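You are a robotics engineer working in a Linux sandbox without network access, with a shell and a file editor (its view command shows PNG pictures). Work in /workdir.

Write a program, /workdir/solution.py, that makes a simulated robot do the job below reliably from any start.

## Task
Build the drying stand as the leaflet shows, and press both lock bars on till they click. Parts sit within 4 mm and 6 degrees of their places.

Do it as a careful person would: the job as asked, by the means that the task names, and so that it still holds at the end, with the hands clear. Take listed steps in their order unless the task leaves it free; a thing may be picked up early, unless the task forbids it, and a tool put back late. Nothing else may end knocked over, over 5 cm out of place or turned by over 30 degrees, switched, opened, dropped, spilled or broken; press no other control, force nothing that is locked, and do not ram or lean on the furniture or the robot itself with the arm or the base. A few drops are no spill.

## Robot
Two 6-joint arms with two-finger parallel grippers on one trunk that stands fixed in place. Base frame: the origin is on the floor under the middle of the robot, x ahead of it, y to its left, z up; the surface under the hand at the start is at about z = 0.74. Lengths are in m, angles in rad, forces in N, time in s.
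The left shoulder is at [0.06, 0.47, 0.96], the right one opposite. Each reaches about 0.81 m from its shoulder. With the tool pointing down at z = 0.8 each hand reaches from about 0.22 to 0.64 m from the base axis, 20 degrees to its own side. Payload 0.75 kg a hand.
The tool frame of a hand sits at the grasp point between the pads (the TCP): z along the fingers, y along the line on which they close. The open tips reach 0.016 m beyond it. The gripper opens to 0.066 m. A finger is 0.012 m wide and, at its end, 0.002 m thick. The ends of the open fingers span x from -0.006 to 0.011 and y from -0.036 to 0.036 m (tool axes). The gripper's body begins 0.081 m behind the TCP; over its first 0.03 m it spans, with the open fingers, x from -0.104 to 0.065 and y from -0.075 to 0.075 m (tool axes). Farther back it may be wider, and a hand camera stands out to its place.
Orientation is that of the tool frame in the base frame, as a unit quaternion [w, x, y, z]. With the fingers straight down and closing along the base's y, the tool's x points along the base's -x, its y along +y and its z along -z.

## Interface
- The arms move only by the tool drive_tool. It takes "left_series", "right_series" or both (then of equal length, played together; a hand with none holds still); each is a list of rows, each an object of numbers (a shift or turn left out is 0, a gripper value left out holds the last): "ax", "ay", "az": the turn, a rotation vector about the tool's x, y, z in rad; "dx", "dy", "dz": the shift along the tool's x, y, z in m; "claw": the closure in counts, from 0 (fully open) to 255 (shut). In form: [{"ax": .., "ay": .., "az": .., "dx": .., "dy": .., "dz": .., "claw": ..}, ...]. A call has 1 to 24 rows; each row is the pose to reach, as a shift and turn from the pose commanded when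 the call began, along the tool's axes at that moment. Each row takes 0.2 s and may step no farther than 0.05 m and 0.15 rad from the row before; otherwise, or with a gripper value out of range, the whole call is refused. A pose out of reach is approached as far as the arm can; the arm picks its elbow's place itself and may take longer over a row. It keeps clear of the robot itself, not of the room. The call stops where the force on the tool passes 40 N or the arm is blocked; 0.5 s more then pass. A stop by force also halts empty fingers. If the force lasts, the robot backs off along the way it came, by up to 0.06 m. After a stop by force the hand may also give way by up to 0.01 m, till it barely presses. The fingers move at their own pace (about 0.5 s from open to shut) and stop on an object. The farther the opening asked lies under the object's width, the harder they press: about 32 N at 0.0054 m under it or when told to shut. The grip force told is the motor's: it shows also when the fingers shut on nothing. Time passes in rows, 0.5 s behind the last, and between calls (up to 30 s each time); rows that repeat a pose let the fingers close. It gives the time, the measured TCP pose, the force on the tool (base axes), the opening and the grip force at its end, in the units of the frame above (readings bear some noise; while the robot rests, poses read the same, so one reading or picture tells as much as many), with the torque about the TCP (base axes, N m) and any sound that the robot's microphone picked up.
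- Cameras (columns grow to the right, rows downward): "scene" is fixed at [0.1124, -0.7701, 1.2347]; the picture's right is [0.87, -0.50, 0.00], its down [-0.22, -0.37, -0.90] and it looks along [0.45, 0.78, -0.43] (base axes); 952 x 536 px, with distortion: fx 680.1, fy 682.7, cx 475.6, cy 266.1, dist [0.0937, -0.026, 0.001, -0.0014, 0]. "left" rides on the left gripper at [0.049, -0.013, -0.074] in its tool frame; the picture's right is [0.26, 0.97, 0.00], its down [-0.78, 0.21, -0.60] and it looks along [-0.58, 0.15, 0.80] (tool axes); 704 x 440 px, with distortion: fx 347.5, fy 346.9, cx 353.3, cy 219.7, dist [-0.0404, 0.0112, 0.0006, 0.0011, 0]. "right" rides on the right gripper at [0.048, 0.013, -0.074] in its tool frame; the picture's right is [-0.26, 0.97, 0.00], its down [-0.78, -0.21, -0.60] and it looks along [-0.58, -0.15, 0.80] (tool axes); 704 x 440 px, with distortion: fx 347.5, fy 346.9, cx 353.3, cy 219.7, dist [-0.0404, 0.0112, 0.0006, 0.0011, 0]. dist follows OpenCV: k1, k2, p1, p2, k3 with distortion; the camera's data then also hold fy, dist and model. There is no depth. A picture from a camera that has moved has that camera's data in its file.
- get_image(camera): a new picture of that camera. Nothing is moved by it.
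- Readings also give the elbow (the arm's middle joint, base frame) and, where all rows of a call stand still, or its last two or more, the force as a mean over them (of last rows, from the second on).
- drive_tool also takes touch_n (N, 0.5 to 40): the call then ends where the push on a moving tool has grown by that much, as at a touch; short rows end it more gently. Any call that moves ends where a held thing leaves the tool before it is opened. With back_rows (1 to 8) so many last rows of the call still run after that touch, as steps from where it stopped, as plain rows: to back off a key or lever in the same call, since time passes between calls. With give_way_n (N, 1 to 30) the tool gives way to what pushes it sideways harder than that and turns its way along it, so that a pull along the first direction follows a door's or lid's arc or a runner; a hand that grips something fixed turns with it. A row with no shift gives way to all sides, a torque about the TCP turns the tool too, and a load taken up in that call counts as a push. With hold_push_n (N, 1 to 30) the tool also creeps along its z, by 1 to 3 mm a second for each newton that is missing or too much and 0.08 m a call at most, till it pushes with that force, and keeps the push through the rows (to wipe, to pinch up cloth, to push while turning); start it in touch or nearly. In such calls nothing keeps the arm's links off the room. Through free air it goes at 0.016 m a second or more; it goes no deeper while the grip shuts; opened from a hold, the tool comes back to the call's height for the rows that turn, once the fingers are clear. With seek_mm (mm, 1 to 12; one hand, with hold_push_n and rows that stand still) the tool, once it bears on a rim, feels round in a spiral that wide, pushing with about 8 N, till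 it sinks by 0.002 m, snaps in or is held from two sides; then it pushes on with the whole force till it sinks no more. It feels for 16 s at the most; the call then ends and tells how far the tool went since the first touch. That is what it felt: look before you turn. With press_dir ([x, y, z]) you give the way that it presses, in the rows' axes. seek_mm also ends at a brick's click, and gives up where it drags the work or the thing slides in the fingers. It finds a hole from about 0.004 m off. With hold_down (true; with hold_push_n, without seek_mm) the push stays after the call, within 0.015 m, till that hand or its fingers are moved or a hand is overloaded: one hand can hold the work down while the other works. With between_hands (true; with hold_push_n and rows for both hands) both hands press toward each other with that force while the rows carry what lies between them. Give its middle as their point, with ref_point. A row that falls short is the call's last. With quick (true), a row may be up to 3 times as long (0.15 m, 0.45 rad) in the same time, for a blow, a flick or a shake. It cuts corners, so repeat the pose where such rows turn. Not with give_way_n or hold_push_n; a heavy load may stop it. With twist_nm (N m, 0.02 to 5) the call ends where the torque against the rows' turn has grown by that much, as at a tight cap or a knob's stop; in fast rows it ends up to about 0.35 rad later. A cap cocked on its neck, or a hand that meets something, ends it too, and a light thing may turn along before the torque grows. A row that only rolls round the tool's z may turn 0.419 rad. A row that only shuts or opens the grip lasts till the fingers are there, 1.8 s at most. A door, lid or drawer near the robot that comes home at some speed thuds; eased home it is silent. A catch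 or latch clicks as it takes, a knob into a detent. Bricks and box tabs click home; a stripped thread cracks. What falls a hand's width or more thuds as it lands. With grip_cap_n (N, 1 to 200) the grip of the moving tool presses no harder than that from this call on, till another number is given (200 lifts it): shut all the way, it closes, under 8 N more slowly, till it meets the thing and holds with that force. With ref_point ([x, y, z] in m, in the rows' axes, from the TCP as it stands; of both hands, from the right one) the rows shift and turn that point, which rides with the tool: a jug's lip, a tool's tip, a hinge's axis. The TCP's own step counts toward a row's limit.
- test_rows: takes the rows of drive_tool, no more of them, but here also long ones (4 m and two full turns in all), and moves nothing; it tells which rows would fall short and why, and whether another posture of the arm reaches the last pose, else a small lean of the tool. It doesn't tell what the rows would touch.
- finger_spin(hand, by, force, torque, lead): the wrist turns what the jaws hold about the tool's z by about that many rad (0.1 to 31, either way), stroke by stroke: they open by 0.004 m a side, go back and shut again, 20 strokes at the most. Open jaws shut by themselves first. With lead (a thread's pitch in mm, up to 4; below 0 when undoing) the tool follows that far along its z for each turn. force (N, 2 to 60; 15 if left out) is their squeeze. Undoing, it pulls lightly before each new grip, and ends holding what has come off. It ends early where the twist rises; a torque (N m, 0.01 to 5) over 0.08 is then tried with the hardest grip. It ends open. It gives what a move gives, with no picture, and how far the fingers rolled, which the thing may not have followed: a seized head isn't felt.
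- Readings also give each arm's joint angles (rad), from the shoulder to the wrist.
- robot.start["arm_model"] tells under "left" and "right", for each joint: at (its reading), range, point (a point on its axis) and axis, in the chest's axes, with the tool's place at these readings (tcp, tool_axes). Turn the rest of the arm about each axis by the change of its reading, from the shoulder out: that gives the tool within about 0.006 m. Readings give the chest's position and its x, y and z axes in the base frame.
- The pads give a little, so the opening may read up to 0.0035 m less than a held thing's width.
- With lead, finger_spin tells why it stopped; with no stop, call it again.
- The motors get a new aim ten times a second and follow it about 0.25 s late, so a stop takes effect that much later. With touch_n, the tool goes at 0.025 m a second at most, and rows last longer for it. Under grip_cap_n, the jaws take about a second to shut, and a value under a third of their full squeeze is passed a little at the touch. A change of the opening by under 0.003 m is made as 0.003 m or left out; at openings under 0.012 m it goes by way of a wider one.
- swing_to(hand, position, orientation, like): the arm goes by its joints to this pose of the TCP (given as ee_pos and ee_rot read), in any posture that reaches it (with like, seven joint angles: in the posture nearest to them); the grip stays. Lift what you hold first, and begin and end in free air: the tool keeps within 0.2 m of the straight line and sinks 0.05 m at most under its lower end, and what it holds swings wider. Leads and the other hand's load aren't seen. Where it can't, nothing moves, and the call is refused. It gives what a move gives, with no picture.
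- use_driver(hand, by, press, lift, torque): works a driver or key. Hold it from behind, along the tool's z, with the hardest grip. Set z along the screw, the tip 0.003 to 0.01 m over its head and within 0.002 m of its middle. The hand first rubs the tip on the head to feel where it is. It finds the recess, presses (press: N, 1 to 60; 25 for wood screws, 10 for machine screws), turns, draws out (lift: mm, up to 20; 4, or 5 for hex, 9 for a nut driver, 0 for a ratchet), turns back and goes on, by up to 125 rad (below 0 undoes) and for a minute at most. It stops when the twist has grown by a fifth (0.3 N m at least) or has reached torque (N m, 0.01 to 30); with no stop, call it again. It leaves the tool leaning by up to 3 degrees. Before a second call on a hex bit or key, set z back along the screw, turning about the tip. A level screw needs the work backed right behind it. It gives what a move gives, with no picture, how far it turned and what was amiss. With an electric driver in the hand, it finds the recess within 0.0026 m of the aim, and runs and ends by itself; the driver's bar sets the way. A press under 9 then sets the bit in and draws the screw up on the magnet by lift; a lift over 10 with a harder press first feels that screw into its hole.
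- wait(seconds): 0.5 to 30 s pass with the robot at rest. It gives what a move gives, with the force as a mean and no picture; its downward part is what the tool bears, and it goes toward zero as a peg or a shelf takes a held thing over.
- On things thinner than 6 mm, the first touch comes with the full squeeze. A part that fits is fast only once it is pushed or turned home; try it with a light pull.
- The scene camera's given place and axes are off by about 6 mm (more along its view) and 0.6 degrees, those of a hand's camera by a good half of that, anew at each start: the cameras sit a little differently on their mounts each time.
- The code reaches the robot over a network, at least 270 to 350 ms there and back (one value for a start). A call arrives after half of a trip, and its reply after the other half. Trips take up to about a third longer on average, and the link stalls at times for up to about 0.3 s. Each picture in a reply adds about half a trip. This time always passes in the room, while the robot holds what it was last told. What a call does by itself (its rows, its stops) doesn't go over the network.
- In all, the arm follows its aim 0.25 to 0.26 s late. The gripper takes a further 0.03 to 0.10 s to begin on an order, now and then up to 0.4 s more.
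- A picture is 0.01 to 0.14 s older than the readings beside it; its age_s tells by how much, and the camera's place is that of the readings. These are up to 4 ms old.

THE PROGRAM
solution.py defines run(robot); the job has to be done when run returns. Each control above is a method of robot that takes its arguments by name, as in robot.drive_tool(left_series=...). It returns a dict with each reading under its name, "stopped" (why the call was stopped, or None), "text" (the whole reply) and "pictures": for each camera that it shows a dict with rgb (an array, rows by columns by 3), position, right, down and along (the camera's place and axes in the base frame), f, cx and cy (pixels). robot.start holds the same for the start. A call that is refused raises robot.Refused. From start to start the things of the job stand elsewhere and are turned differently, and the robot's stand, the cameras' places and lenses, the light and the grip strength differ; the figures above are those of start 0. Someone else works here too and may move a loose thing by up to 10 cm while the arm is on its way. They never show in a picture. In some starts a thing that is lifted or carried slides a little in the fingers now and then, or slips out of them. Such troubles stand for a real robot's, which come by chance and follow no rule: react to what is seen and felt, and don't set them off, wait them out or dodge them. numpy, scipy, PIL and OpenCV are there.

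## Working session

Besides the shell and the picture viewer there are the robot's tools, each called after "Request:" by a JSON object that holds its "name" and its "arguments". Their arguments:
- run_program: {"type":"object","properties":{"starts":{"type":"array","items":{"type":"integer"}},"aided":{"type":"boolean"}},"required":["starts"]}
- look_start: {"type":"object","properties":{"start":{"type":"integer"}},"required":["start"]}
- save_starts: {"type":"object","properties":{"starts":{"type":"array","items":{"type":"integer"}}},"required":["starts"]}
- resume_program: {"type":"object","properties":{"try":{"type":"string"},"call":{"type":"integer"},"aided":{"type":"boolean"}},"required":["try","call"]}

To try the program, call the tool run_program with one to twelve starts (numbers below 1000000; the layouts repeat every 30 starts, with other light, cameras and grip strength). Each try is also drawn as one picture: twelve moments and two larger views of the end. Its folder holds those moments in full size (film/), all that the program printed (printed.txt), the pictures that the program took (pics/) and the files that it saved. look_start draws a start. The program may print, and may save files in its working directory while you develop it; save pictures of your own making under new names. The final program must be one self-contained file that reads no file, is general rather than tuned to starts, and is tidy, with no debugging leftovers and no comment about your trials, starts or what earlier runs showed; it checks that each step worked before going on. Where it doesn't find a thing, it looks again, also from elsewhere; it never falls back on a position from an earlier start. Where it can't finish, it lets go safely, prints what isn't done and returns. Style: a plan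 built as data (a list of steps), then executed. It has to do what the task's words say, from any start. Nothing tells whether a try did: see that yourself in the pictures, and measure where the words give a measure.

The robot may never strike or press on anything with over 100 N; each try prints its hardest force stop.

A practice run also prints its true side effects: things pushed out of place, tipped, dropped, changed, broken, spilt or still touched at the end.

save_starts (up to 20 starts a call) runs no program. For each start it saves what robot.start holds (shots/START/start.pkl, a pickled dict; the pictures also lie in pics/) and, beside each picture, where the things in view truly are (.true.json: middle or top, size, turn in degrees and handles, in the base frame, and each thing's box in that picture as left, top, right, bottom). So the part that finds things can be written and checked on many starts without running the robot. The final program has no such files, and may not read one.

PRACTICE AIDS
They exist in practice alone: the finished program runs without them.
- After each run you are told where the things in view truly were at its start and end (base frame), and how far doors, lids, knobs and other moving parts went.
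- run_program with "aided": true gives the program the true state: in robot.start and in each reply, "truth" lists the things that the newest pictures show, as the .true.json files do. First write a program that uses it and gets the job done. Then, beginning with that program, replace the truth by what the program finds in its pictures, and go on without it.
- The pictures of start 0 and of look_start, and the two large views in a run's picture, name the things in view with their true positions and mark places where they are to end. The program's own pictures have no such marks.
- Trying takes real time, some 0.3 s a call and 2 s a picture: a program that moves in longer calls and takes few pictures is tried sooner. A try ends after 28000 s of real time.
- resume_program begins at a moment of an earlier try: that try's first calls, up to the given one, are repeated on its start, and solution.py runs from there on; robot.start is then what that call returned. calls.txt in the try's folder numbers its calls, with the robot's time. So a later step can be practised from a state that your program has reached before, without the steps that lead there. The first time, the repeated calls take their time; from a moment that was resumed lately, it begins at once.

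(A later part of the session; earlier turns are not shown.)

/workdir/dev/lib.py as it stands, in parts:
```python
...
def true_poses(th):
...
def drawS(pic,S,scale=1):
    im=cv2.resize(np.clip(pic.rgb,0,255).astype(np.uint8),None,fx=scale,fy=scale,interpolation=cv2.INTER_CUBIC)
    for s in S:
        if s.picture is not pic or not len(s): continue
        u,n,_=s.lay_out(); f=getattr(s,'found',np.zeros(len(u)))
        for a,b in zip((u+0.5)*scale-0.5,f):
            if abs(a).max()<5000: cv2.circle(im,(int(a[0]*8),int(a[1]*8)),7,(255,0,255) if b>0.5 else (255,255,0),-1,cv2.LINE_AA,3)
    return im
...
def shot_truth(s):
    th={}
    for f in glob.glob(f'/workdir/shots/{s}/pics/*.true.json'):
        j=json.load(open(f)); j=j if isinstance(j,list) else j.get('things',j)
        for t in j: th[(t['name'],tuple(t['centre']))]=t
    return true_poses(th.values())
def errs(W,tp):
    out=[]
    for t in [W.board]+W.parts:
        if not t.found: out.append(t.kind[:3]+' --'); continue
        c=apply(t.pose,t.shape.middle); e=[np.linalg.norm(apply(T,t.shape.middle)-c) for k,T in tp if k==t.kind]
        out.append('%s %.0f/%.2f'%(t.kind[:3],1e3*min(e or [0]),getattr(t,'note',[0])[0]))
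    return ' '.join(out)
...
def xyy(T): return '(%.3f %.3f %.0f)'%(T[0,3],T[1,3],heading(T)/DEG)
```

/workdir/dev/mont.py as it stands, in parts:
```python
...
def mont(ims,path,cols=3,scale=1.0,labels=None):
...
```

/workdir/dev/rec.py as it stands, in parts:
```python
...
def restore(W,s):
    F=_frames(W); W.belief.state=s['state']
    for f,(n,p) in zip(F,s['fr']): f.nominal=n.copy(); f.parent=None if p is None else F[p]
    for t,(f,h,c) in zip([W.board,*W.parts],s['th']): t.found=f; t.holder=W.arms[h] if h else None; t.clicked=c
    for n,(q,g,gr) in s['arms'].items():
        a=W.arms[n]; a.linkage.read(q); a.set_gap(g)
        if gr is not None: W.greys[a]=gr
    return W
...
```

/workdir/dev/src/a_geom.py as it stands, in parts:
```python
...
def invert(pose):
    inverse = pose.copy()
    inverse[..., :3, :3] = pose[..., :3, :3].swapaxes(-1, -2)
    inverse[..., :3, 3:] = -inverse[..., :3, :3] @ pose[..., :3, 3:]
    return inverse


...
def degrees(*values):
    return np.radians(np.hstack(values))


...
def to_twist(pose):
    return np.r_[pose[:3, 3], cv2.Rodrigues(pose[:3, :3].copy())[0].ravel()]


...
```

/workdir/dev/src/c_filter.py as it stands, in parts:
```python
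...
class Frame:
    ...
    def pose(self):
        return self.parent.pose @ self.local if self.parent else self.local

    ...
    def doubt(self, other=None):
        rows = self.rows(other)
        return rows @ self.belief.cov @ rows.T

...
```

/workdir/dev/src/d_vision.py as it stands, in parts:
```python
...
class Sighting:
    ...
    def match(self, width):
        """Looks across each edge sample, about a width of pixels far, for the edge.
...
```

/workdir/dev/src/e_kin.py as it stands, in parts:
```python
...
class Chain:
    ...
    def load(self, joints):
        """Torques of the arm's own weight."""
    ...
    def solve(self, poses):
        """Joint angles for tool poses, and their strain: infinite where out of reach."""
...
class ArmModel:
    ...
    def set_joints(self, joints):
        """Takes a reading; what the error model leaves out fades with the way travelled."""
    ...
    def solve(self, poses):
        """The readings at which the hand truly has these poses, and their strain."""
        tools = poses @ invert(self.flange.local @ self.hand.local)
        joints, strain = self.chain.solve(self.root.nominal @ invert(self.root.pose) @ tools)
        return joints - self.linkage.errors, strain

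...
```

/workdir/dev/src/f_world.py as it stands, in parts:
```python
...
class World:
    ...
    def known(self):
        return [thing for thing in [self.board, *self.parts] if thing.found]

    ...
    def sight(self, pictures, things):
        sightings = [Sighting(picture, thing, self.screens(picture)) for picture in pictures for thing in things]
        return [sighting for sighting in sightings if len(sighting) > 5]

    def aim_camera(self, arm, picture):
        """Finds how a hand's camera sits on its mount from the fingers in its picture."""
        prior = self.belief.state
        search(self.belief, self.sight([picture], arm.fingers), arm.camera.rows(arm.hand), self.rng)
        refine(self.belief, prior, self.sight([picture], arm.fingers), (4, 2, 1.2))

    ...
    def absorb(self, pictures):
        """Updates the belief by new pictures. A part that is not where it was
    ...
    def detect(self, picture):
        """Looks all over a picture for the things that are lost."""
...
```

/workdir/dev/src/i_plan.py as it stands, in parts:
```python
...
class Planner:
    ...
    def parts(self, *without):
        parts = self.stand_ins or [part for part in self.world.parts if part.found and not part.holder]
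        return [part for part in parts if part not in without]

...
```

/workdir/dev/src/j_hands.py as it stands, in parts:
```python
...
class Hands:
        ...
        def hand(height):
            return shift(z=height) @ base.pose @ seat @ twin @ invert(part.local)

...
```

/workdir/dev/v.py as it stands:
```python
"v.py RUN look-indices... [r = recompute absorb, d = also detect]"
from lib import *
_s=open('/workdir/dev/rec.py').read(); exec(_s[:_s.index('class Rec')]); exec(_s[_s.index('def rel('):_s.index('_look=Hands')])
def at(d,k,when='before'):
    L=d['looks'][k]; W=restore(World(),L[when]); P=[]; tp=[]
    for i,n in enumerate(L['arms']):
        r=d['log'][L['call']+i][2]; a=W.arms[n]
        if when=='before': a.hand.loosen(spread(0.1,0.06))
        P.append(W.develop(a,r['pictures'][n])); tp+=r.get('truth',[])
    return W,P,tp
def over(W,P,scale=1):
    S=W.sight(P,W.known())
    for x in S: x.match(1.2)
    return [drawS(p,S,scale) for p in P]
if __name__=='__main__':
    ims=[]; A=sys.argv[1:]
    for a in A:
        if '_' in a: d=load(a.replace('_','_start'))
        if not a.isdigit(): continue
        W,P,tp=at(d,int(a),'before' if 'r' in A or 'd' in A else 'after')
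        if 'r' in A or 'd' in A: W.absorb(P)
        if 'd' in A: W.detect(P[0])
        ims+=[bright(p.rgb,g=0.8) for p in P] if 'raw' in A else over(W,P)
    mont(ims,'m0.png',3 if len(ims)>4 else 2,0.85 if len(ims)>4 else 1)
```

```bash
cd /workdir/runs; sed -n 1,85p 011_start13/events.txt | cut -c1-165
```

```text
c4 L0 t2   look l+r 0.2s   LOST:board LOST:base LOST:tray LOST:upright LOST:upright LO
c4 L1 t2 search base tray upright bar rail
c7 L1 t12   look l 0.1s   LOST:board LOST:base LOST:tray LOST:upright LOST:upright LO
c9 L2 t16   look l 0.1s   LOST:board LOST:base LOST:tray LOST:upright LOST:upright LO
c9 L3 t16 grasp left tray#1 cost 2.3 lean 35 roll -0
c11 L3 t22   look l 0.4s  
c12 L4 t25     glide err [ 1.  -2.7  9.4] F [-6.  7. 12.] gap 25.3 
c13 L4 t25   look l 0.3s  
c14 L5 t28     glide err [ 6.4 -4.5 21.1] F [-13.  12.  21.] gap 25.0 
c15 L5 t30 STOP stopped in row 6 (left hand): the force on the tool passed its limit at 40 N (the readings are from after the stop); the commanded pose is now the me
c16 L5 t31     glide err [12.  -3.9 26.2] F [ 2. -2. -1.] gap 14.1 
c16 L5 t31 TROUBLE the left arm was stopped: stopped in row 6 (left hand): the force on the tool passed its limit at 40 N (the readings are from after the stop); the
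c16 L5 t31 back_off left
c17 L5 t34     glide err [-0.1 -0.6 -0.1] F [ 5. -4. -2.] gap 14.1 
c17 L5 t34 grasp left tray#1 cost 2.1 lean 35 roll 0
c19 L5 t35   look l 0.4s  
c19 L6 t35 TROUBLE the tray is not where it was
c19 L6 t35 grasp left tray#1 cost 3.3 lean 35 roll 0
c21 L6 t38   look l 0.3s  
c22 L7 t41     glide err [-1.  -0.1  0.7] F [ 1. -2.  0.] gap 25.8 
c23 L7 t41   look l 0.1s  
c24 L8 t44     glide err [-0.3  0.9 -0.2] F [-4.  2. -0.] gap 25.8 
c25 L8 t45     glide err [1.4 0.3 3.7] F [-2.  2.  3.] gap 13.9 
c26 L8 t46     glide err [ 1.4 -0.   3.8] F [-2.  2.  3.] gap 13.9 
c26 L8 t46 TROUBLE the fingers did not get down beside the tray
c26 L8 t46 back_off left
c27 L8 t49     glide err [-1.  -0.3 -0.6] F [ 2. -2. -1.] gap 13.8 
c27 L8 t49 grasp left tray#1 cost 3.0 lean 35 roll 0
c29 L8 t51   look l 0.3s  
c30 L9 t54     glide err [-0.1  0.8 -0.2] F [ 2. -1. -1.] gap 25.9 
c31 L9 t54   look l 0.1s  
c32 L10 t57     glide err [ 0.7 -0.7  1.4] F [ 4. -4. -2.] gap 25.9 
c33 L10 t58     glide err [2.3 0.7 3.4] F [-2.  2.  3.] gap 14.1 
c34 L10 t60     glide err [2.2 0.1 3.2] F [-3.  4.  2.] gap 13.8 
c36 L10 t63     glide err [-0.3  0.2 -1.8] F [ 4. -3. -3.] gap 11.0 tra[-211.5 -64.9 -14.4|1.2 -0.3 -80.7]
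c37 L10 t65     glide err [-0.9 -0.5 -1.7] F [ 3. -2. -3.] gap 11.0 tra[-217.4 -37.4 26.7|1.2 -0.4 -80.7]
c37 L10 t65 insert left [0.    0.    0.019]
c40 L10 t80 watch right  
c44 L10 t90   look l+r 0.4s tra1:0.71/247 tra[0.7 0.3 40.4|-0.1 -0.6 -0.3]
c45 L11 t93     glide err [-0.2  0.3  1.4] F [-8.  7. -1.] gap 11.0 tra[-0.6 0.2 14.3|-0.1 0.1 0.1]
c47 L11 t93   look l+r 0.7s tra1:0.76/250 tra[0.0 0.2 13.9|-0.1 -0.3 -0.2]
c48 L12 t96     glide err [-0.7  0.5 -0.2] F [-8.  7. -2.] gap 11.0 tra[-0.9 0.4 7.2|-0.1 0.2 0.1]
c49 L12 t98     glide err [-0.3 -0.   0.8] F [-8.  7. -0.] gap 11.0 tra[-0.5 -0.0 8.3|-0.1 0.1 0.1]
c50 L12 t99     glide err [ 0.6 -1.   4.5] F [-10.   7.   1.] gap 11.0 tra[0.8 -1.0 3.5|-0.2 -0.2 -0.2]
c52 L12 t99   look l+r 0.7s tra1:0.87/191 rai7:0.49/26 tra[1.8 -2.0 3.4|-0.2 -0.7 0.1]
c53 L13 t102     glide err [-1.3 -0.3 -3.6] F [ 11. -11.  -4.] gap 11.0 tra[0.4 -2.5 4.6|-0.3 -0.3 0.1]
c55 L13 t102   look l+r 0.7s tra1:0.79/234 upr3:0.54/86 rai7:0.48/29 tra[1.3 -2.6 4.2|-0.3 -0.4 0.1]
c56 L14 t105     glide err [-1.1 -0.2 -3.2] F [ 4. -5. -2.] gap 11.0 tra[-1.2 -0.3 4.2|0.1 0.2 0.2]
c57 L14 t107     glide err [-0.4  0.5 -2.7] F [11. -9. -4.] gap 11.0 tra[-0.6 0.5 4.7|0.1 0.1 -0.1]
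c58 L14 t108     glide err [-0.1  0.4 -2.3] F [ 5. -4. -3.] gap 11.0 tra[-0.2 0.5 5.2|0.1 -0.0 -0.0]
c59 L14 t110     glide err [ 0.7 -1.4  4.4] F [-6.  5.  0.] gap 11.0 tra[0.9 -1.5 3.5|-0.1 -0.4 -0.6]
c61 L14 t110   look l+r 0.6s tra1:0.87/191 rai7:0.50/26 tra[2.1 -1.6 3.8|-0.1 -0.4 -0.4]
c62 L15 t113     glide err [-1.   0.7 -3.8] F [ 4. -4. -3.] gap 11.0 tra[0.8 -1.0 4.9|-0.0 0.0 -0.3]
c64 L15 t113   look l+r 0.7s tra1:0.73/247 rai7:0.52/33 tra[1.4 -1.0 5.2|-0.2 0.1 -0.2]
c65 L16 t116     glide err [-0.1  0.2 -2.5] F [ 8. -6. -2.] gap 11.0 tra[-0.3 0.3 5.0|-0.1 0.1 0.2]
c66 L16 t117     glide err [ 2.  -0.5  3.9] F [10. -8. -0.] gap 11.0 tra[2.2 -0.3 3.0|-0.3 -0.6 -0.1]
c68 L16 t117   look l+r 0.7s tra1:0.88/191 rai7:0.48/26 tra[2.7 -0.6 3.1|-0.1 -1.0 -0.0]
c69 L17 t120     glide err [-1.2 -0.  -3.9] F [ 11. -10.  -4.] gap 11.0 tra[1.4 -0.8 4.0|-0.3 -0.7 -0.0]
c71 L17 t120   look l+r 0.6s tra1:0.80/220 upr3:0.55/78 rai7:0.47/28 tra[2.0 -1.1 4.1|-0.3 -0.6 0.1]
c72 L18 t124     glide err [-2.5  0.6 -4.4] F [ 5. -4. -3.] gap 11.0 tra[-2.7 0.3 3.0|0.1 0.6 0.0]
c73 L18 t126     glide err [ 0.  -0.9 -0.6] F [ 3. -2. -2.] gap 11.0 tra[0.1 -1.0 6.9|-0.1 -0.0 -0.1]
c74 L18 t127     glide err [-0.6  0.8 -2.3] F [-3.  3. -2.] gap 11.0 tra[-0.8 0.9 5.2|0.1 0.1 0.2]
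c75 L18 t129     glide err [-0.9  0.2 -2.8] F [11. -9. -3.] gap 11.0 tra[-1.0 0.1 4.7|0.2 0.0 -0.3]
c76 L18 t130     glide err [ 0.1 -0.8  5.4] F [-6.  4. -0.] gap 11.0 tra[0.2 -0.8 4.5|-0.1 -0.2 0.1]
c78 L18 t130   look l+r 0.7s tra1:0.77/229 rai7:0.48/29 tra[1.4 -1.2 4.4|-0.4 -0.5 0.2]
c79 L19 t134     glide err [-1.4  0.8 -4.5] F [-3.  2. -3.] gap 11.0 tra[-0.2 -0.5 4.7|-0.2 0.2 0.4]
c81 L19 t134   look l+r 0.9s tra1:0.73/247 rai7:0.52/33 tra[-0.1 -0.0 5.1|-0.2 0.3 0.5]
c82 L20 t137     glide err [-1.2  1.2 -4.3] F [ 5. -4. -5.] gap 11.0 tra[-1.5 1.2 3.1|0.4 0.4 -0.0]
c83 L20 t138     glide err [-0.9  0.6 -4. ] F [ 12. -11.  -4.] gap 11.0 tra[-1.1 0.5 3.5|-0.1 0.1 0.1]
c84 L20 t140     glide err [-0.7 -0.5 -2. ] F [11. -9. -3.] gap 11.0 tra[-0.7 -0.6 5.5|0.0 0.1 -0.2]
c85 L20 t141     glide err [ 0.3 -0.  -0.4] F [10. -8. -2.] gap 11.0 tra[0.3 0.1 7.1|0.1 -0.2 0.1]
c86 L20 t143     glide err [-0.5  0.3  1.4] F [-6.  5. -0.] gap 11.0 tra[-0.5 0.3 0.4|-0.0 0.0 0.2]
c88 L20 t143   look l+r 0.6s tra1:0.88/189 rai7:0.52/27 tra[-0.3 0.2 0.2|-0.1 0.2 0.2]
c89 L21 t146     glide err [ 0.2  0.5 -0.9] F [1. 1. 4.] gap 11.0 tra[0.2 0.5 -0.9|-0.1 -0.1 0.1]
c89 L21 t146 open_fingers left 0.026000000000000002
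c91 L21 t149 back_off left
c92 L21 t152     glide err [ 0.1  0.6 -1.1] F [ 0. -1. -2.] gap 26.1 
c94 L21 t152   look l+r 0.4s  
c94 L22 t152 slide_base left base#0 cost 12.9 lean 0 roll -0
c96 L22 t178 grasp left base#0 cost 12.9 lean 0 roll -0
c98 L22 t183   look l 0.2s  
c99 L23 t186     glide err [-0.7 -0.2  0.1] F [ 2. -2. -1.] gap 21.1 
c100 L23 t186   look l 0.3s tra1:0.42/32 upr3:0.55/37 
c101 L24 t189     glide err [-1.2 -0.1  0.6] F [-2.  1.  0.] gap 21.1 
c102 L24 t190     glide err [-0.1 -0.   1. ] F [-8.  6. -0.] gap 18.2 
```

```bash
cd /workdir/dev; python v.py 011_13 2 3 4 5; cat > t.py <<'E'
from v import *
d=load('011_start13')
for k in range(2,9):
    W,P,tp=at(d,k,'after'); print(k,xyy(W.parts[1].pose),W.parts[1].pose[2,3].round(4),[(t['centre'],t['yaw'],t.get('tilt')) for t in tp if 'tray' in t['name']],xyy(W.base.pose),[(t['centre'],t['yaw']) for t in tp if 'base' in t['name']])
E
python t.py
```

```text
2 (0.000 0.000 0) 0.0 [([0.368, 0.06, 0.76], -88.0, 0)] (0.000 0.000 0) [([0.598, 0.069, 0.758], -8.0)]
3 (0.342 0.061 -87) 0.7454 [([0.368, 0.06, 0.76], -88.0, 0)] (0.573 0.071 -8) [([0.598, 0.069, 0.758], -8.0)]
4 (0.351 0.052 -87) 0.7446 [([0.377, 0.052, 0.759], -88.0, 0)] (0.573 0.070 -8) [([0.598, 0.069, 0.758], -8.0)]
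5 (0.367 0.029 -88) 0.7438 [([0.391, 0.032, 0.76], -89.0, 0)] (0.583 0.071 -7) [([0.598, 0.069, 0.758], -8.0)]
6 (0.366 0.030 -88) 0.7438 [([0.391, 0.032, 0.76], -89.0, 0)] (0.581 0.068 -7) [([0.598, 0.069, 0.758], -8.0)]
7 (0.366 0.030 -88) 0.7441 [([0.391, 0.032, 0.76], -89.0, 0)] (0.581 0.067 -7) [([0.598, 0.069, 0.758], -8.0)]
8 (0.362 0.029 -88) 0.744 [([0.387, 0.032, 0.76], -89.0, 0)] (0.580 0.067 -7) [([0.598, 0.069, 0.758], -8.0)]
```

View /workdir/dev/m0.png

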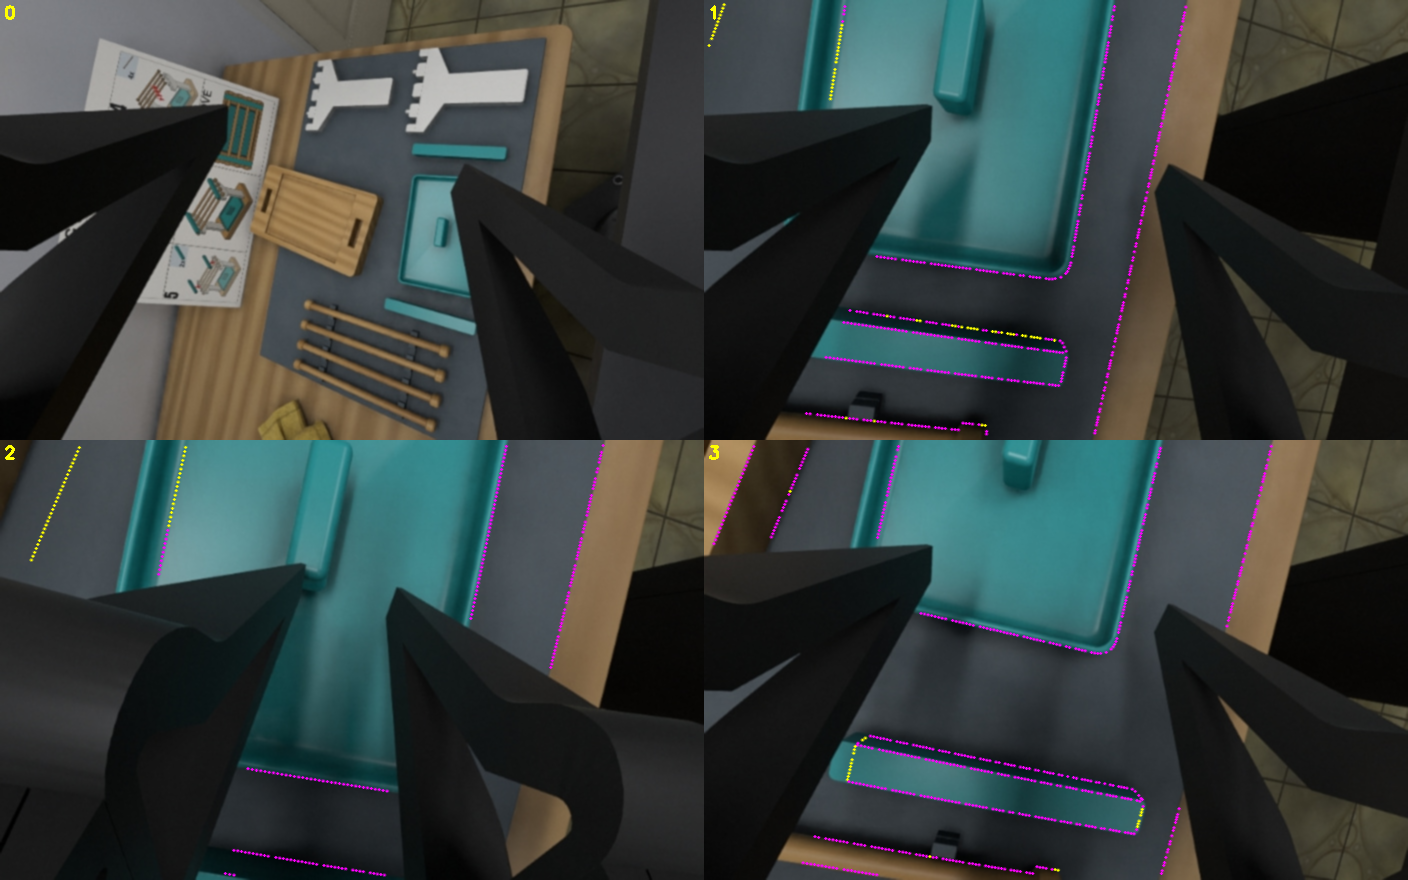

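```bash
cd /workdir/dev; cat > t.py <<'E'
from v import *
d=load('011_start13'); ims=[]
for k in (1,2):
    W,P,tp=at(d,k); a=W.arms['left']; W.aim_camera(a,P[0]); W.absorb(P); W.detect(P[0]); 
    print(errs(W,true_poses(tp)),xyy(W.board.pose),[(t['centre'],t['yaw']) for t in tp if 'board' in t['name']])
    W.board.found=True
    S=W.sight(P,W.known()+a.fingers)
    for x in S: x.match(1.2)
    ims.append(drawS(P[0],S))
    print(np.degrees(a.linkage.errors), to_twist(invert(a.root.nominal)@a.root.pose), np.sqrt(np.diag(a.camera.doubt(W.board)))*[1e3,1e3,1e3,57,57,57])
for k,w in ((3,'before'),(3,'after'),(8,'after'),(20,'after')):
    W,P,tp=at(d,k,w); a=W.arms['left']
    if k==3: q=a.joints
    else: a.set_joints(q)
    print(k,w,np.degrees(a.linkage.errors).round(1), (to_twist(invert(a.root.nominal)@a.root.pose)*[1e3,1e3,1e3,57,57,57]).round(1), (np.sqrt(np.diag(a.camera.doubt(W.board)))*[1e3,1e3,1e3,57,57,57]).round(1),(invert(W.board.pose)@a.camera.pose)[:3,3]*1e3)
    if k==3: ims+=over(W,P)
mont(ims,'m0.png',2,1)
E
python t.py
```

```text
boa -- bas -- tra -- upr -- upr -- bar -- bar -- rai -- rai -- rai -- rai -- (0.470 0.000 0) [([0.473, 0.06, 0.748], -90.0)]
[0. 0. 0. 0. 0. 0.] [0. 0. 0. 0. 0. 0.] [15.5394 13.2979 10.1921  2.4248  2.9311  2.9777]
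boa 0/0.00 bas 28/0.00 tra 29/0.00 upr 29/0.00 upr 26/0.00 bar 28/0.00 bar 29/0.00 rai 28/0.00 rai 28/0.00 rai 28/0.00 rai 28/0.00 (0.441 0.056 1) []
[ 0.7311  0.7947 -2.1863 -1.321  -0.6256 -0.7903] [-0.0172  0.0094  0.0033  0.0245 -0.0294 -0.0027] [2.6365 3.4937 1.2444 0.2899 0.2292 0.1285]
3 before [ 0.7  0.8 -2.2 -1.3 -0.6 -0.8] [-17.2   9.4   3.3   1.4  -1.7  -0.2] [6.7 6.7 4.6 1.2 0.7 1.3] [-93.2599  62.8896 169.6603]
3 after [ 2.2  1.3 -0.2 -4.6 -0.8 -0.1] [-18.6  -2.2  22.1  -1.1  -0.    0.4] [1.4 1.5 1.  0.4 0.4 0.1] [-119.8366   49.3953  168.0093]
8 after [ 2.1 -0.3 -0.8 -4.9 -0.9 -0.5] [-22.8  -2.8  -0.9   0.8   1.1   1. ] [1.1 1.3 0.8 0.2 0.2 0.2] [-121.4226   45.866   163.5858]
20 after [ 0.6 -0.7 -1.1 -5.3 -1.  -0.6] [-34.7  -9.3 -12.    1.3   1.3   0.3] [1.1 1.2 0.9 0.2 0.2 0.2] [-127.1467   46.1852  158.5316]
```

View /workdir/dev/m0.png

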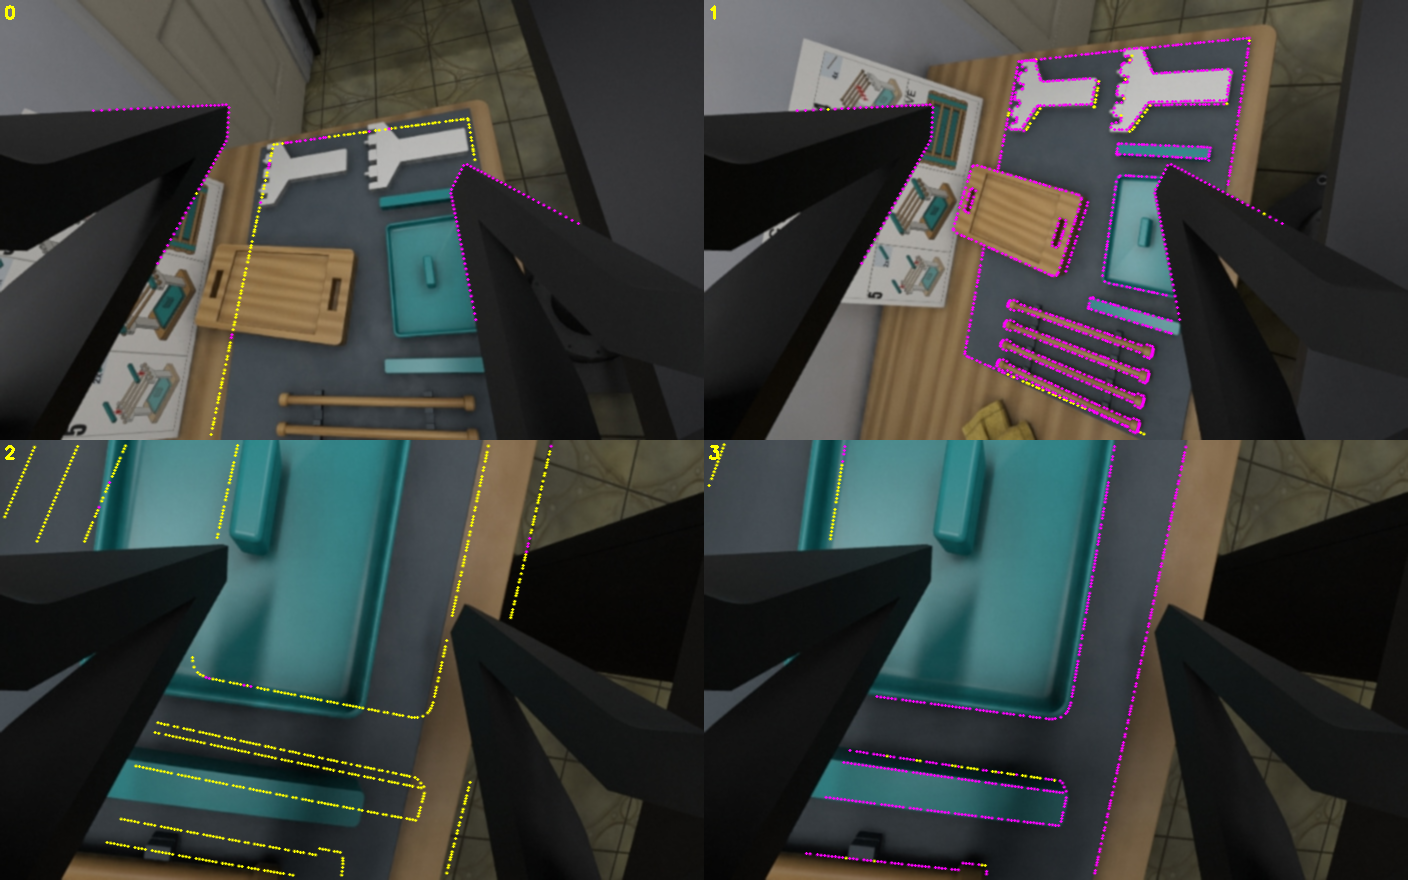

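```bash
cd /workdir/dev; cat > inn.py <<'E'
from v import *
for f in sorted(glob.glob('/workdir/runs/%s_*/log.pkl'%sys.argv[1])):
    d=pickle.load(open(f,'rb')); W=World(); out={'left':[],'right':[]}; last={}
    for k,L in enumerate(d['looks']):
        for n in L['arms']:
            a=W.arms[n]; restore(W,L['before'])
            if not W.board.found: continue
            if n in last and np.abs(a.joints-last[n]).max()<0.25: last[n]=a.joints; continue
            last[n]=a.joints
            A=invert(W.board.pose)@a.hand.pose; C=a.hand.doubt(W.board); restore(W,L['after']); B=invert(W.board.pose)@a.hand.pose
            t=to_twist(invert(A)@B); out[n].append('%.0f/%.0f'%(np.linalg.norm(t[:3])*1e3,np.sqrt(t@np.linalg.solve(C,t))))
    for n in out: print(f.split('/')[3][9:],n[0],' '.join(out[n]))
E
python inn.py 011
```

```text
0 l 6/2 3/2 3/3 3/3 1/1 1/1 1/1 1/2 0/1 1/1 1/1 1/1 0/1 1/1 1/1 1/1 1/1 1/1
0 r 18/3 4/2 2/2 2/2 2/2 1/1 1/1 1/2 2/2 1/2 1/1 1/1 1/1 1/1 1/1 0/1 0/1 0/1 0/1 0/1 0/1 0/0 0/1 0/0
13 l 33/5 5/3 1/1 3/3 3/3
13 r 19/2 7/3 5/2 3/2
17 l 9/1 3/2 2/1 3/1 1/1 0/2 1/1 1/1 0/0 0/1 1/1 1/1 1/2 0/1 1/1 0/1
17 r 3/1 1/1 1/1 1/1 2/1 2/1 1/1 1/1 3/2 0/0 1/1 0/0 0/1 0/0 1/1 1/1 0/1 0/0 1/1 1/2 0/1 0/1
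2 l 10/3 2/1 2/2 1/1 1/1 1/1 1/1 1/1 0/1 0/1 1/1 1/1 0/1 0/1 1/1 1/1
2 r 16/3 3/1 1/1 1/1 3/2 0/1 1/1 1/1 0/1 1/1 1/3 1/1 0/1 1/1 0/2
24 l 3/2 1/1 3/1 1/1 1/1 1/1 1/2 1/1 0/1 1/1 0/1 0/1 0/1 1/1 1/1 0/0 0/1 1/1 1/1
24 r 4/1 8/2 1/1 0/1 1/1 1/1 0/1 0/0 1/1 1/1 1/1 1/1 1/1 0/1 1/1 1/1 1/1 1/2 1/2
7 l 7/2 4/1 1/1 1/1 2/2
7 r 21/2 7/3 2/1 3/2 1/1 2/2 1/1 1/2 0/1 1/1 0/1 0/0 0/1 0/0 0/0 0/0 0/0 1/1
```

```bash
cd /workdir/dev; cat > t.py <<'E'
from v import *
for s,(a,b) in {'0':(62,72),'13':(101,108)}.items():
    d=load('011_start'+s)
    for i in range(a,b):
        n,kw,r=d['log'][i]
        tr=[(t['centre'],t['yaw'],t.get('tilt')) for t in r.get('truth',[]) if 'base' in t['name']]
        if n=='drive_tool':
            h=[k for k in kw if 'series' in k][0][:-7]
            print(i,h,len(kw[h+'_series']),r['clock'],r[h+'_ee_pos'],r[h+'_force'],r[h+'_wrist_torque'],r[h+'_finger_gap'],np.array(r[h+'_joint angles']).round(2),(r['stopped'] or '')[:60])
        else: print(i,n,tr)
E
python t.py; grep -h "slide_base" ../runs/01[01]_*/events.txt; grep -A12 "slide_base" ../runs/011_start0/events.txt | cut -c1-150|head -20;  python v.py 011_0 15 16 011_13 23 24
```

```text
62 right 8 123.9 [0.5798, -0.2051, 0.7973] [-0.5, -0.2, -2.1] [0.01, 0.16, 0.03] 0.0211 [ 0.49  1.07  0.    0.68 -0.05  1.41 -2.66] 
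63 get_image [([0.583, -0.09, 0.758], -90.0, 0)]
64 right 6 126.6 [0.5825, -0.2033, 0.783] [-1.7, -0.4, -2.1] [0.09, -0.17, -0.01] 0.0211 [ 0.49  1.11  0.    0.66 -0.04  1.39 -2.66] 
65 right 3 128.1 [0.5817, -0.2037, 0.7758] [-2.5, -1.2, -2.3] [0.15, -0.11, 0.02] 0.018 [ 0.49  1.11  0.    0.67 -0.05  1.37 -2.66] 
66 right 2 129.5 [0.5818, -0.2035, 0.7761] [-9.7, -4.4, -0.3] [0.15, -0.35, 0.02] 0.0133 [ 0.49  1.11  0.    0.67 -0.04  1.37 -2.66] 
67 right 24 133.6 [0.4983, -0.1704, 0.7754] [6.1, 4.2, 4.6] [0.07, -0.04, 0.59] 0.023 [ 0.63  0.9   0.    1.11 -0.08  1.2  -1.46] stopped in row 17 (right hand): the force on the tool passed
68 swing_to [([0.553, -0.073, 0.758], -120.0, 0)]
69 right 3 136.2 [0.4969, -0.1697, 0.7757] [-4.0, -3.8, 0.2] [0.36, -0.48, 0.5] 0.0207 [ 0.63  0.9   0.    1.11 -0.08  1.21 -1.54] 
70 right 2 137.9 [0.4959, -0.1703, 0.776] [0.6, 0.7, 0.4] [-0.25, 0.18, 0.0] 0.0248 [ 0.63  0.9   0.    1.11 -0.08  1.21 -1.55] 
71 right 10 140.8 [0.4973, -0.1666, 0.8431] [-2.0, -1.8, -2.9] [0.23, -0.17, -0.02] 0.0248 [ 0.64  0.81  0.    1.03 -0.08  1.38 -1.55] 
101 left 6 188.6 [0.4852, 0.0874, 0.7845] [-1.6, 0.9, 0.1] [0.14, 0.0, -0.04] 0.0211 [ 0.7   1.02  0.    0.82  0.11  1.32 -0.99] 
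102 left 3 190.0 [0.4863, 0.0875, 0.7798] [-7.5, 6.2, -0.5] [-0.27, -0.19, 0.03] 0.0182 [ 0.7   1.03  0.    0.82  0.11  1.31 -1.  ] 
103 left 2 191.5 [0.4865, 0.0875, 0.78] [0.7, -0.1, -0.3] [-0.13, 0.0, 0.03] 0.0134 [ 0.7   1.03  0.    0.82  0.1   1.31 -1.  ] 
104 left 23 196.9 [0.4857, 0.1573, 0.7798] [1.1, -2.0, 2.8] [-0.19, -0.13, 0.51] 0.0267 [ 0.59  0.87  0.    1.14  0.13  1.19 -2.31] stopped in row 23 (left hand): the arm was blocked; the comm
105 swing_to [([0.57, 0.077, 0.758], -39.0, 0)]
106 left 3 199.3 [0.485, 0.1557, 0.7804] [4.0, -4.3, -0.1] [0.05, 0.02, 0.44] 0.0238 [ 0.59  0.87  0.    1.14  0.14  1.19 -2.24] 
107 left 2 201.0 [0.486, 0.1566, 0.7809] [-4.4, 3.5, 0.3] [-0.08, -0.26, 0.09] 0.0254 [ 0.59  0.87  0.    1.14  0.14  1.19 -2.27] 
c61 L15 t113 slide_base left base#0 cost 34.2 lean -0 roll -0
c57 L12 t88 slide_base right base#0 cost 21.2 lean 0 roll 0
c94 L22 t152 slide_base left base#0 cost 12.9 lean 0 roll -0
c110 L24 t207 slide_base left base#0 cost 9.5 lean 18 roll 0
c57 L12 t88 slide_base right base#0 cost 21.2 lean 0 roll 0
c58 L12 t110 grasp right base#0 cost 21.2 lean 0 roll 0
c61 L12 t120   look r 0.4s  
c62 L13 t124     glide err [-2.  -0.7 -1.5] F [-0. -0. -2.] gap 21.1 
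c63 L13 t124   look r 0.1s  
c64 L14 t127     glide err [0.5 0.6 1.6] F [-2. -0. -2.] gap 21.1 
c65 L14 t128     glide err [-0.3  0.3 -0.6] F [-2. -1. -2.] gap 18.0 
c67 L14 t134 STOP stopped in row 17 (right hand): the force on the tool passed its limit at 40 N (the readings are from after the stop); the commanded
c68 L14 t135 open_fingers right 0.0245
c70 L14 t138 back_off right
c71 L14 t141     glide err [-0.6 -1.2 -2.6] F [-2. -2. -3.] gap 24.8 
c72 L14 t141   look r 0.5s rai6:0.34/18 rai8:0.48/40 rai9:0.49/46  LOST:base LOST:tray
c72 L15 t141 TROUBLE the right arm was stopped: stopped in row 17 (right hand): the force on the tool passed its limit at 40 N (the readings are from 
```

View /workdir/dev/m0.png

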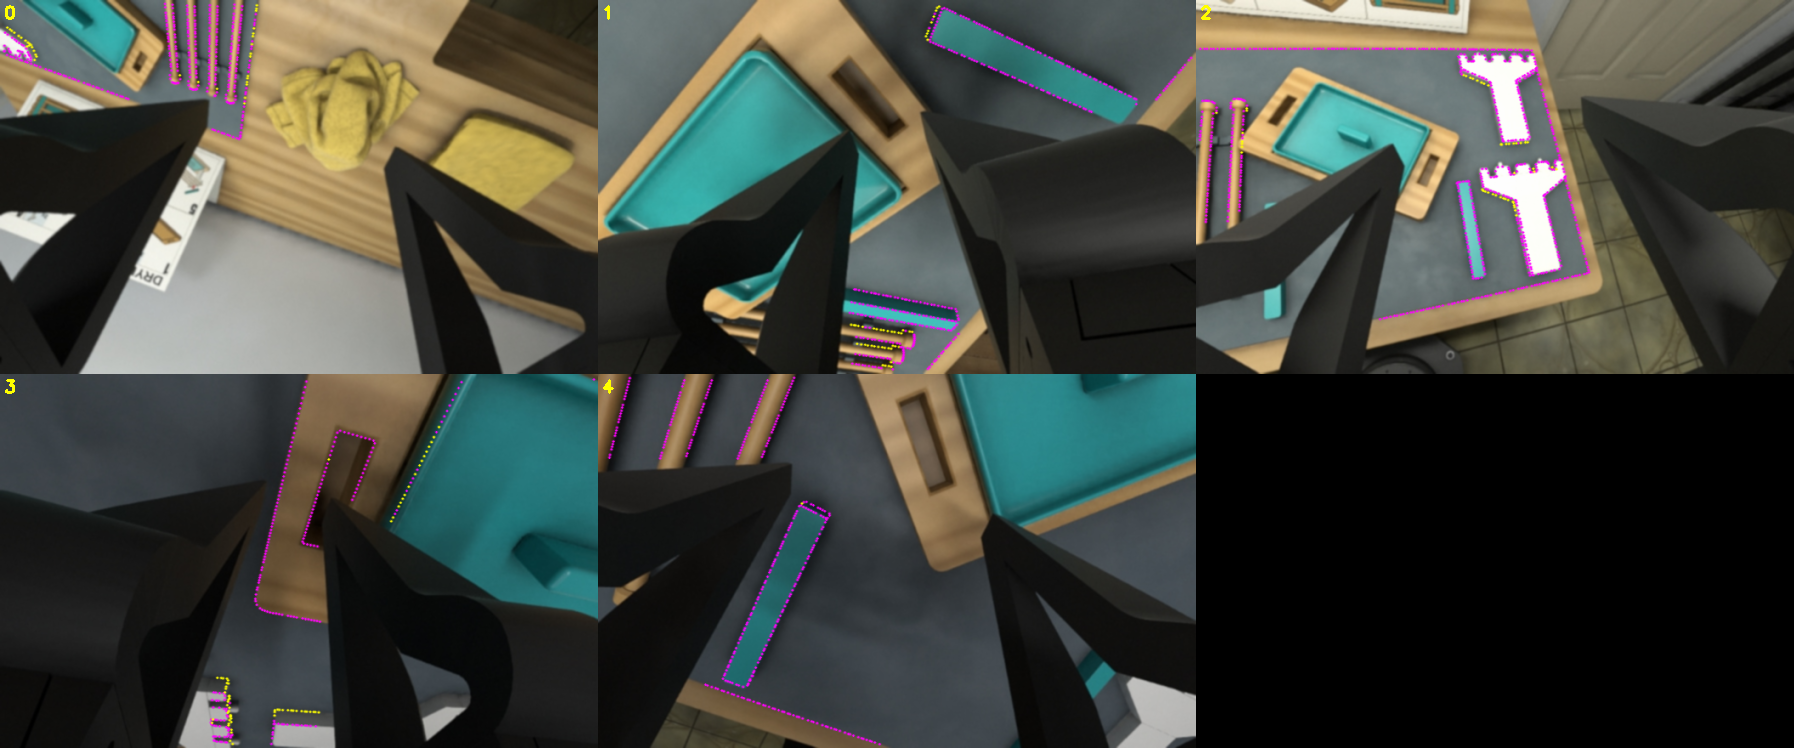

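```bash
cd /workdir/dev; grep -h -B3 "TROUBLE" ../runs/011_start7/events.txt | cut -c1-130; grep -h " grasp " ../runs/011_start{7,2,24,17}/events.txt | grep rail | cut -d' ' -f1,2,5-; cat > t.py <<'E'
from v import *
for s in ('010_start8','011_start24'):
    d=pickle.load(open(f'/workdir/runs/{s}/log.pkl','rb')); last=None
    for i,(n,kw,r) in enumerate(d['log'][:30]):
        tr=[(t['centre'],t['yaw']) for t in r.get('truth',[]) if 'tray' in t['name']]
        if tr and tr!=last: print(s,i,n,tr); last=tr
d=load('011_start7')
for i,(n,kw,r) in enumerate(d['log']):
    if n=='drive_tool' and i>len(d['log'])-62 and r['right_finger_gap']<0.015: print(i,r['right_finger_gap'],r['right_finger_force'],r['right_force'])
E
python t.py
```

```text
c145 L32 t318     glide err [-2.   0.3  0.4] F [-8. -1.  0.] gap 20.0 
c146 L32 t320     glide err [-2.  -1.6  1.5] F [-8. -2. -0.] gap 14.0 
c147 L32 t321     glide err [ 0.  -1.5  2.4] F [-11.  -1.   0.] gap 14.0 
c148 L32 t323 TROUBLE the rail has left the fingers
--
c156 L35 t343     glide err [0.3 0.4 1.8] F [-11.  -1.   1.] gap 19.4 
c157 L35 t345     glide err [ 0.8 -1.3  1.8] F [-8. -1.  1.] gap 14.3 
c158 L35 t346     glide err [ 1.3 -1.6  1.6] F [-2. -1.  1.] gap 14.4 
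c159 L35 t348 TROUBLE the rail has left the fingers
--
c167 L38 t369     glide err [ 0.1 -0.7  1. ] F [-1. -0. -2.] gap 19.6 
c168 L38 t370     glide err [ 0.2 -0.7  2. ] F [-10.  -2.   1.] gap 13.6 
c169 L38 t372     glide err [ 1.  -1.1  1.6] F [ 5.  1. -1.] gap 13.6 
c170 L38 t373 TROUBLE the rail has left the fingers
--
c177 L40 t391   look r 0.3s rai8:0.54/114 
c178 L41 t394     glide err [ 0.2 -0.2  0.5] F [-9. -2.  0.] gap 19.5 
c179 L41 t396     glide err [ 0.8 -0.9  0.8] F [-1. -1. -1.] gap 13.5 
c180 L41 t397 TROUBLE the rail has left the fingers
c104 L23 right rail#6 cost 0.5 lean 20 roll -10
c140 L30 right rail#8 cost 0.3 lean 20 roll 10
c151 L33 right rail#8 cost 0.3 lean 19 roll 10
c162 L36 right rail#8 cost 0.3 lean 19 roll 10
c173 L39 right rail#8 cost 0.3 lean 20 roll 10
c118 L27 left rail#9 cost 1.5 lean 20 roll 0
c147 L33 left rail#7 cost 0.9 lean 34 roll -10
c182 L39 left rail#8 cost 0.7 lean 34 roll -10
c216 L45 left rail#6 cost 0.5 lean 34 roll -10
c139 L32 left rail#8 cost 0.5 lean 35 roll 0
c181 L41 left rail#7 cost 0.3 lean 34 roll 0
c211 L47 left rail#9 cost 0.3 lean 20 roll -10
c242 L53 left rail#6 cost 0.2 lean 20 roll -10
c174 L44 left rail#6 cost 1.4 lean 20 roll 0
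c209 L53 left rail#7 cost 1.0 lean 35 roll -0
c242 L59 left rail#8 cost 0.8 lean 35 roll -0
010_start8 0 start [([0.318, 0.01, 0.76], -88.0)]
010_start8 18 drive_tool [([0.288, 0.016, 0.76], -90.0)]
010_start8 27 drive_tool [([0.287, 0.017, 0.774], -90.0)]
010_start8 28 drive_tool [([0.288, 0.044, 0.815], -90.0)]
010_start8 29 drive_tool [([0.483, 0.01, 0.812], -90.0)]
011_start24 0 start [([0.318, 0.06, 0.76], -88.0)]
011_start24 16 drive_tool [([0.348, 0.064, 0.76], -88.0)]
011_start24 24 drive_tool [([0.348, 0.063, 0.76], -88.0)]
011_start24 25 drive_tool [([0.348, 0.064, 0.773], -89.0)]
011_start24 26 drive_tool [([0.347, 0.084, 0.819], -88.0)]
011_start24 27 drive_tool [([0.494, 0.062, 0.817], -90.0)]
120 0.0084 32.5 [1.7, 0.5, -1.2]
121 0.0084 32.9 [1.3, 0.3, -1.6]
124 0.0084 32.9 [-3.3, -1.3, -1.3]
127 0.0084 32.7 [-6.2, -3.4, -2.2]
128 0.0084 32.8 [3.2, 2.3, -2.2]
131 0.0084 33.4 [-1.1, 0.3, 3.8]
132 0.0084 33.3 [1.4, 1.3, -1.4]
146 0.014 0.1 [-8.3, -1.9, -0.2]
147 0.014 0.2 [-11.2, -1.4, 0.1]
148 0.0 25.9 [-9.5, -1.1, -0.2]
149 0.0 25.9 [-0.1, 0.1, -2.2]
157 0.0143 0.0 [-8.3, -1.3, 1.0]
158 0.0144 0.2 [-2.4, -1.2, 1.1]
159 0.0 22.6 [-2.9, -0.9, 0.7]
160 0.0 22.6 [3.2, 1.0, -0.8]
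168 0.0136 0.1 [-9.9, -1.6, 1.2]
169 0.0136 0.3 [4.7, 0.9, -1.0]
170 0.0 25.8 [3.5, 0.2, -0.8]
171 0.0 25.8 [-0.2, 0.6, -2.5]
179 0.0135 0.2 [-1.1, -0.8, -0.6]
180 0.0 25.7 [1.8, -0.3, 0.2]
```

```bash
cd /workdir/dev; python v.py 011_7 30 31 39 40; cat > t.py <<'E'
from v import *
d=load('011_start7')
for k in (2,3,10,23,24,30,31,32,34,40):
    W,P,tp=at(d,k,'after'); B=[T for k_,T in shot_truth(7) if k_=='board'][0]
    print(k,[(1e3*(invert(W.board.pose)@p.pose)[:3,3]).round().tolist() for p in W.parts[6:]],[(1e3*(np.array(t['centre'])-B[:3,3])).round().tolist() for t in tp if 'rail' in t['name']][:4] if k in (2,30,40) else '')
E
python t.py
```

```text
2 [[-415.0, 130.0, -746.0], [-415.0, 130.0, -746.0], [-415.0, 130.0, -746.0], [-415.0, 130.0, -746.0]] [[-20.0, 259.0, 10.0], [-20.0, 225.0, 10.0], [-20.0, 191.0, 10.0], [-20.0, 157.0, 10.0]]
3 [[-418.0, 131.0, -746.0], [-418.0, 131.0, -746.0], [-418.0, 131.0, -746.0], [-418.0, 131.0, -746.0]] 
10 [[-20.0, 156.0, 12.0], [-20.0, 190.0, 12.0], [-20.0, 258.0, 13.0], [-20.0, 224.0, 11.0]] 
23 [[-20.0, 156.0, 11.0], [-20.0, 190.0, 11.0], [-20.0, 238.0, 6.0], [-20.0, 224.0, 11.0]] 
24 [[-20.0, 156.0, 11.0], [-20.0, 191.0, 11.0], [-20.0, 238.0, 6.0], [-20.0, 225.0, 11.0]] 
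30 [[108.0, 0.0, 155.0], [-20.0, 191.0, 11.0], [194.0, -174.0, 8.0], [-20.0, 225.0, 11.0]] [[-20.0, 259.0, 10.0], [-20.0, 225.0, 10.0], [-20.0, 191.0, 10.0], [108.0, 0.0, 154.0]]
31 [[108.0, -0.0, 155.0], [-20.0, 191.0, 11.0], [200.0, -174.0, 4.0], [-20.0, 225.0, 11.0]] 
32 [[108.0, 0.0, 155.0], [-20.0, 191.0, 11.0], [201.0, -174.0, 4.0], [-20.0, 225.0, 11.0]] 
34 [[108.0, 0.0, 155.0], [-20.0, 191.0, 11.0], [200.0, -174.0, 3.0], [-20.0, 225.0, 11.0]] 
40 [[108.0, 0.0, 155.0], [-20.0, 191.0, 11.0], [199.0, -174.0, 4.0], [-20.0, 225.0, 11.0]] [[-20.0, 259.0, 10.0], [-20.0, 225.0, 10.0], [-20.0, 191.0, 10.0], [108.0, 0.0, 154.0]]
```

View /workdir/dev/m0.png

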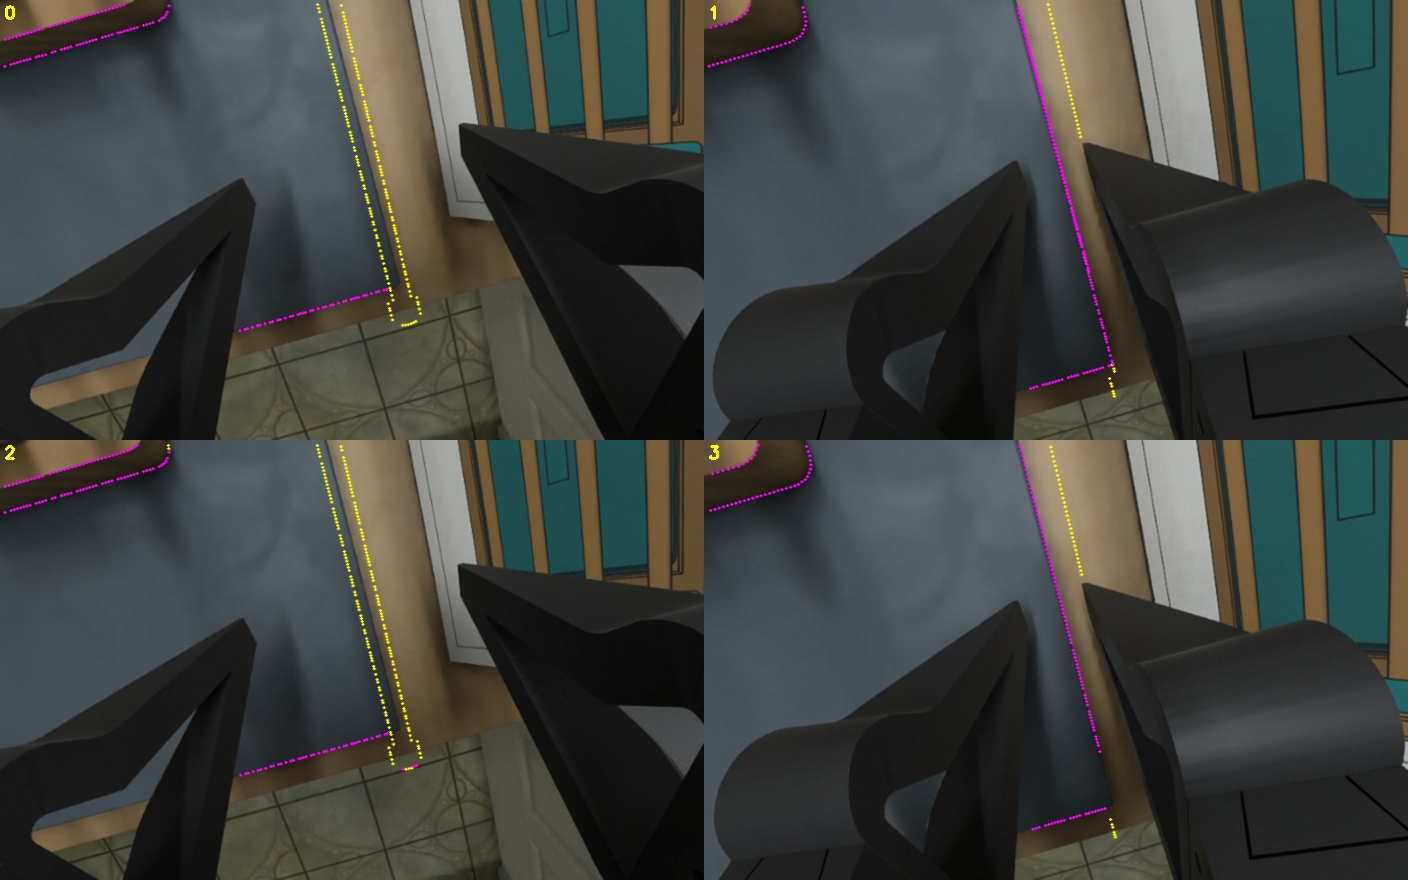

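```bash
cd /workdir/dev; grep -h "search\|LOST" ../runs/011_start17/events.txt | cut -c1-60 | head -16 | tr '\n' ';'; python v.py 011_17 1 4 8 10 raw
```

```text
c4 L0 t2   look l+r 0.2s   LOST:board LOST:base LOST:tray LO;c4 L1 t2 search base tray upright bar rail;c8 L1 t15   look r 0.1s   LOST:board LOST:base LOST:tray LOS;c10 L2 t20   look r 0.2s   LOST:upright LOST:rail LOST:rail ;c12 L3 t24   look r 0.2s   LOST:rail LOST:rail LOST:rail LOS;c14 L4 t28   look r 0.1s   LOST:rail LOST:rail LOST:rail LOS;c18 L5 t42   look l 0.2s   LOST:rail;c20 L6 t46   look l 0.2s   LOST:rail;c23 L7 t57   look r 0.2s   LOST:rail;c26 L8 t65   look l 0.2s   LOST:rail;c29 L9 t74   look r 0.2s   LOST:rail;c32 L10 t85   look l 0.2s   LOST:rail;c34 L11 t91   look r 0.4s bas0:0.55/65 upr3:0.50/186  LOST:r;c36 L12 t94   look r 0.2s   LOST:rail;c45 L13 t112   look r+l 0.6s tra1:0.70/279 tra[0.9 20.2 34.9;c48 L14 t116   look r+l 0.3s tra1:0.72/275 tra[-0.3 -0.4 10.;
```

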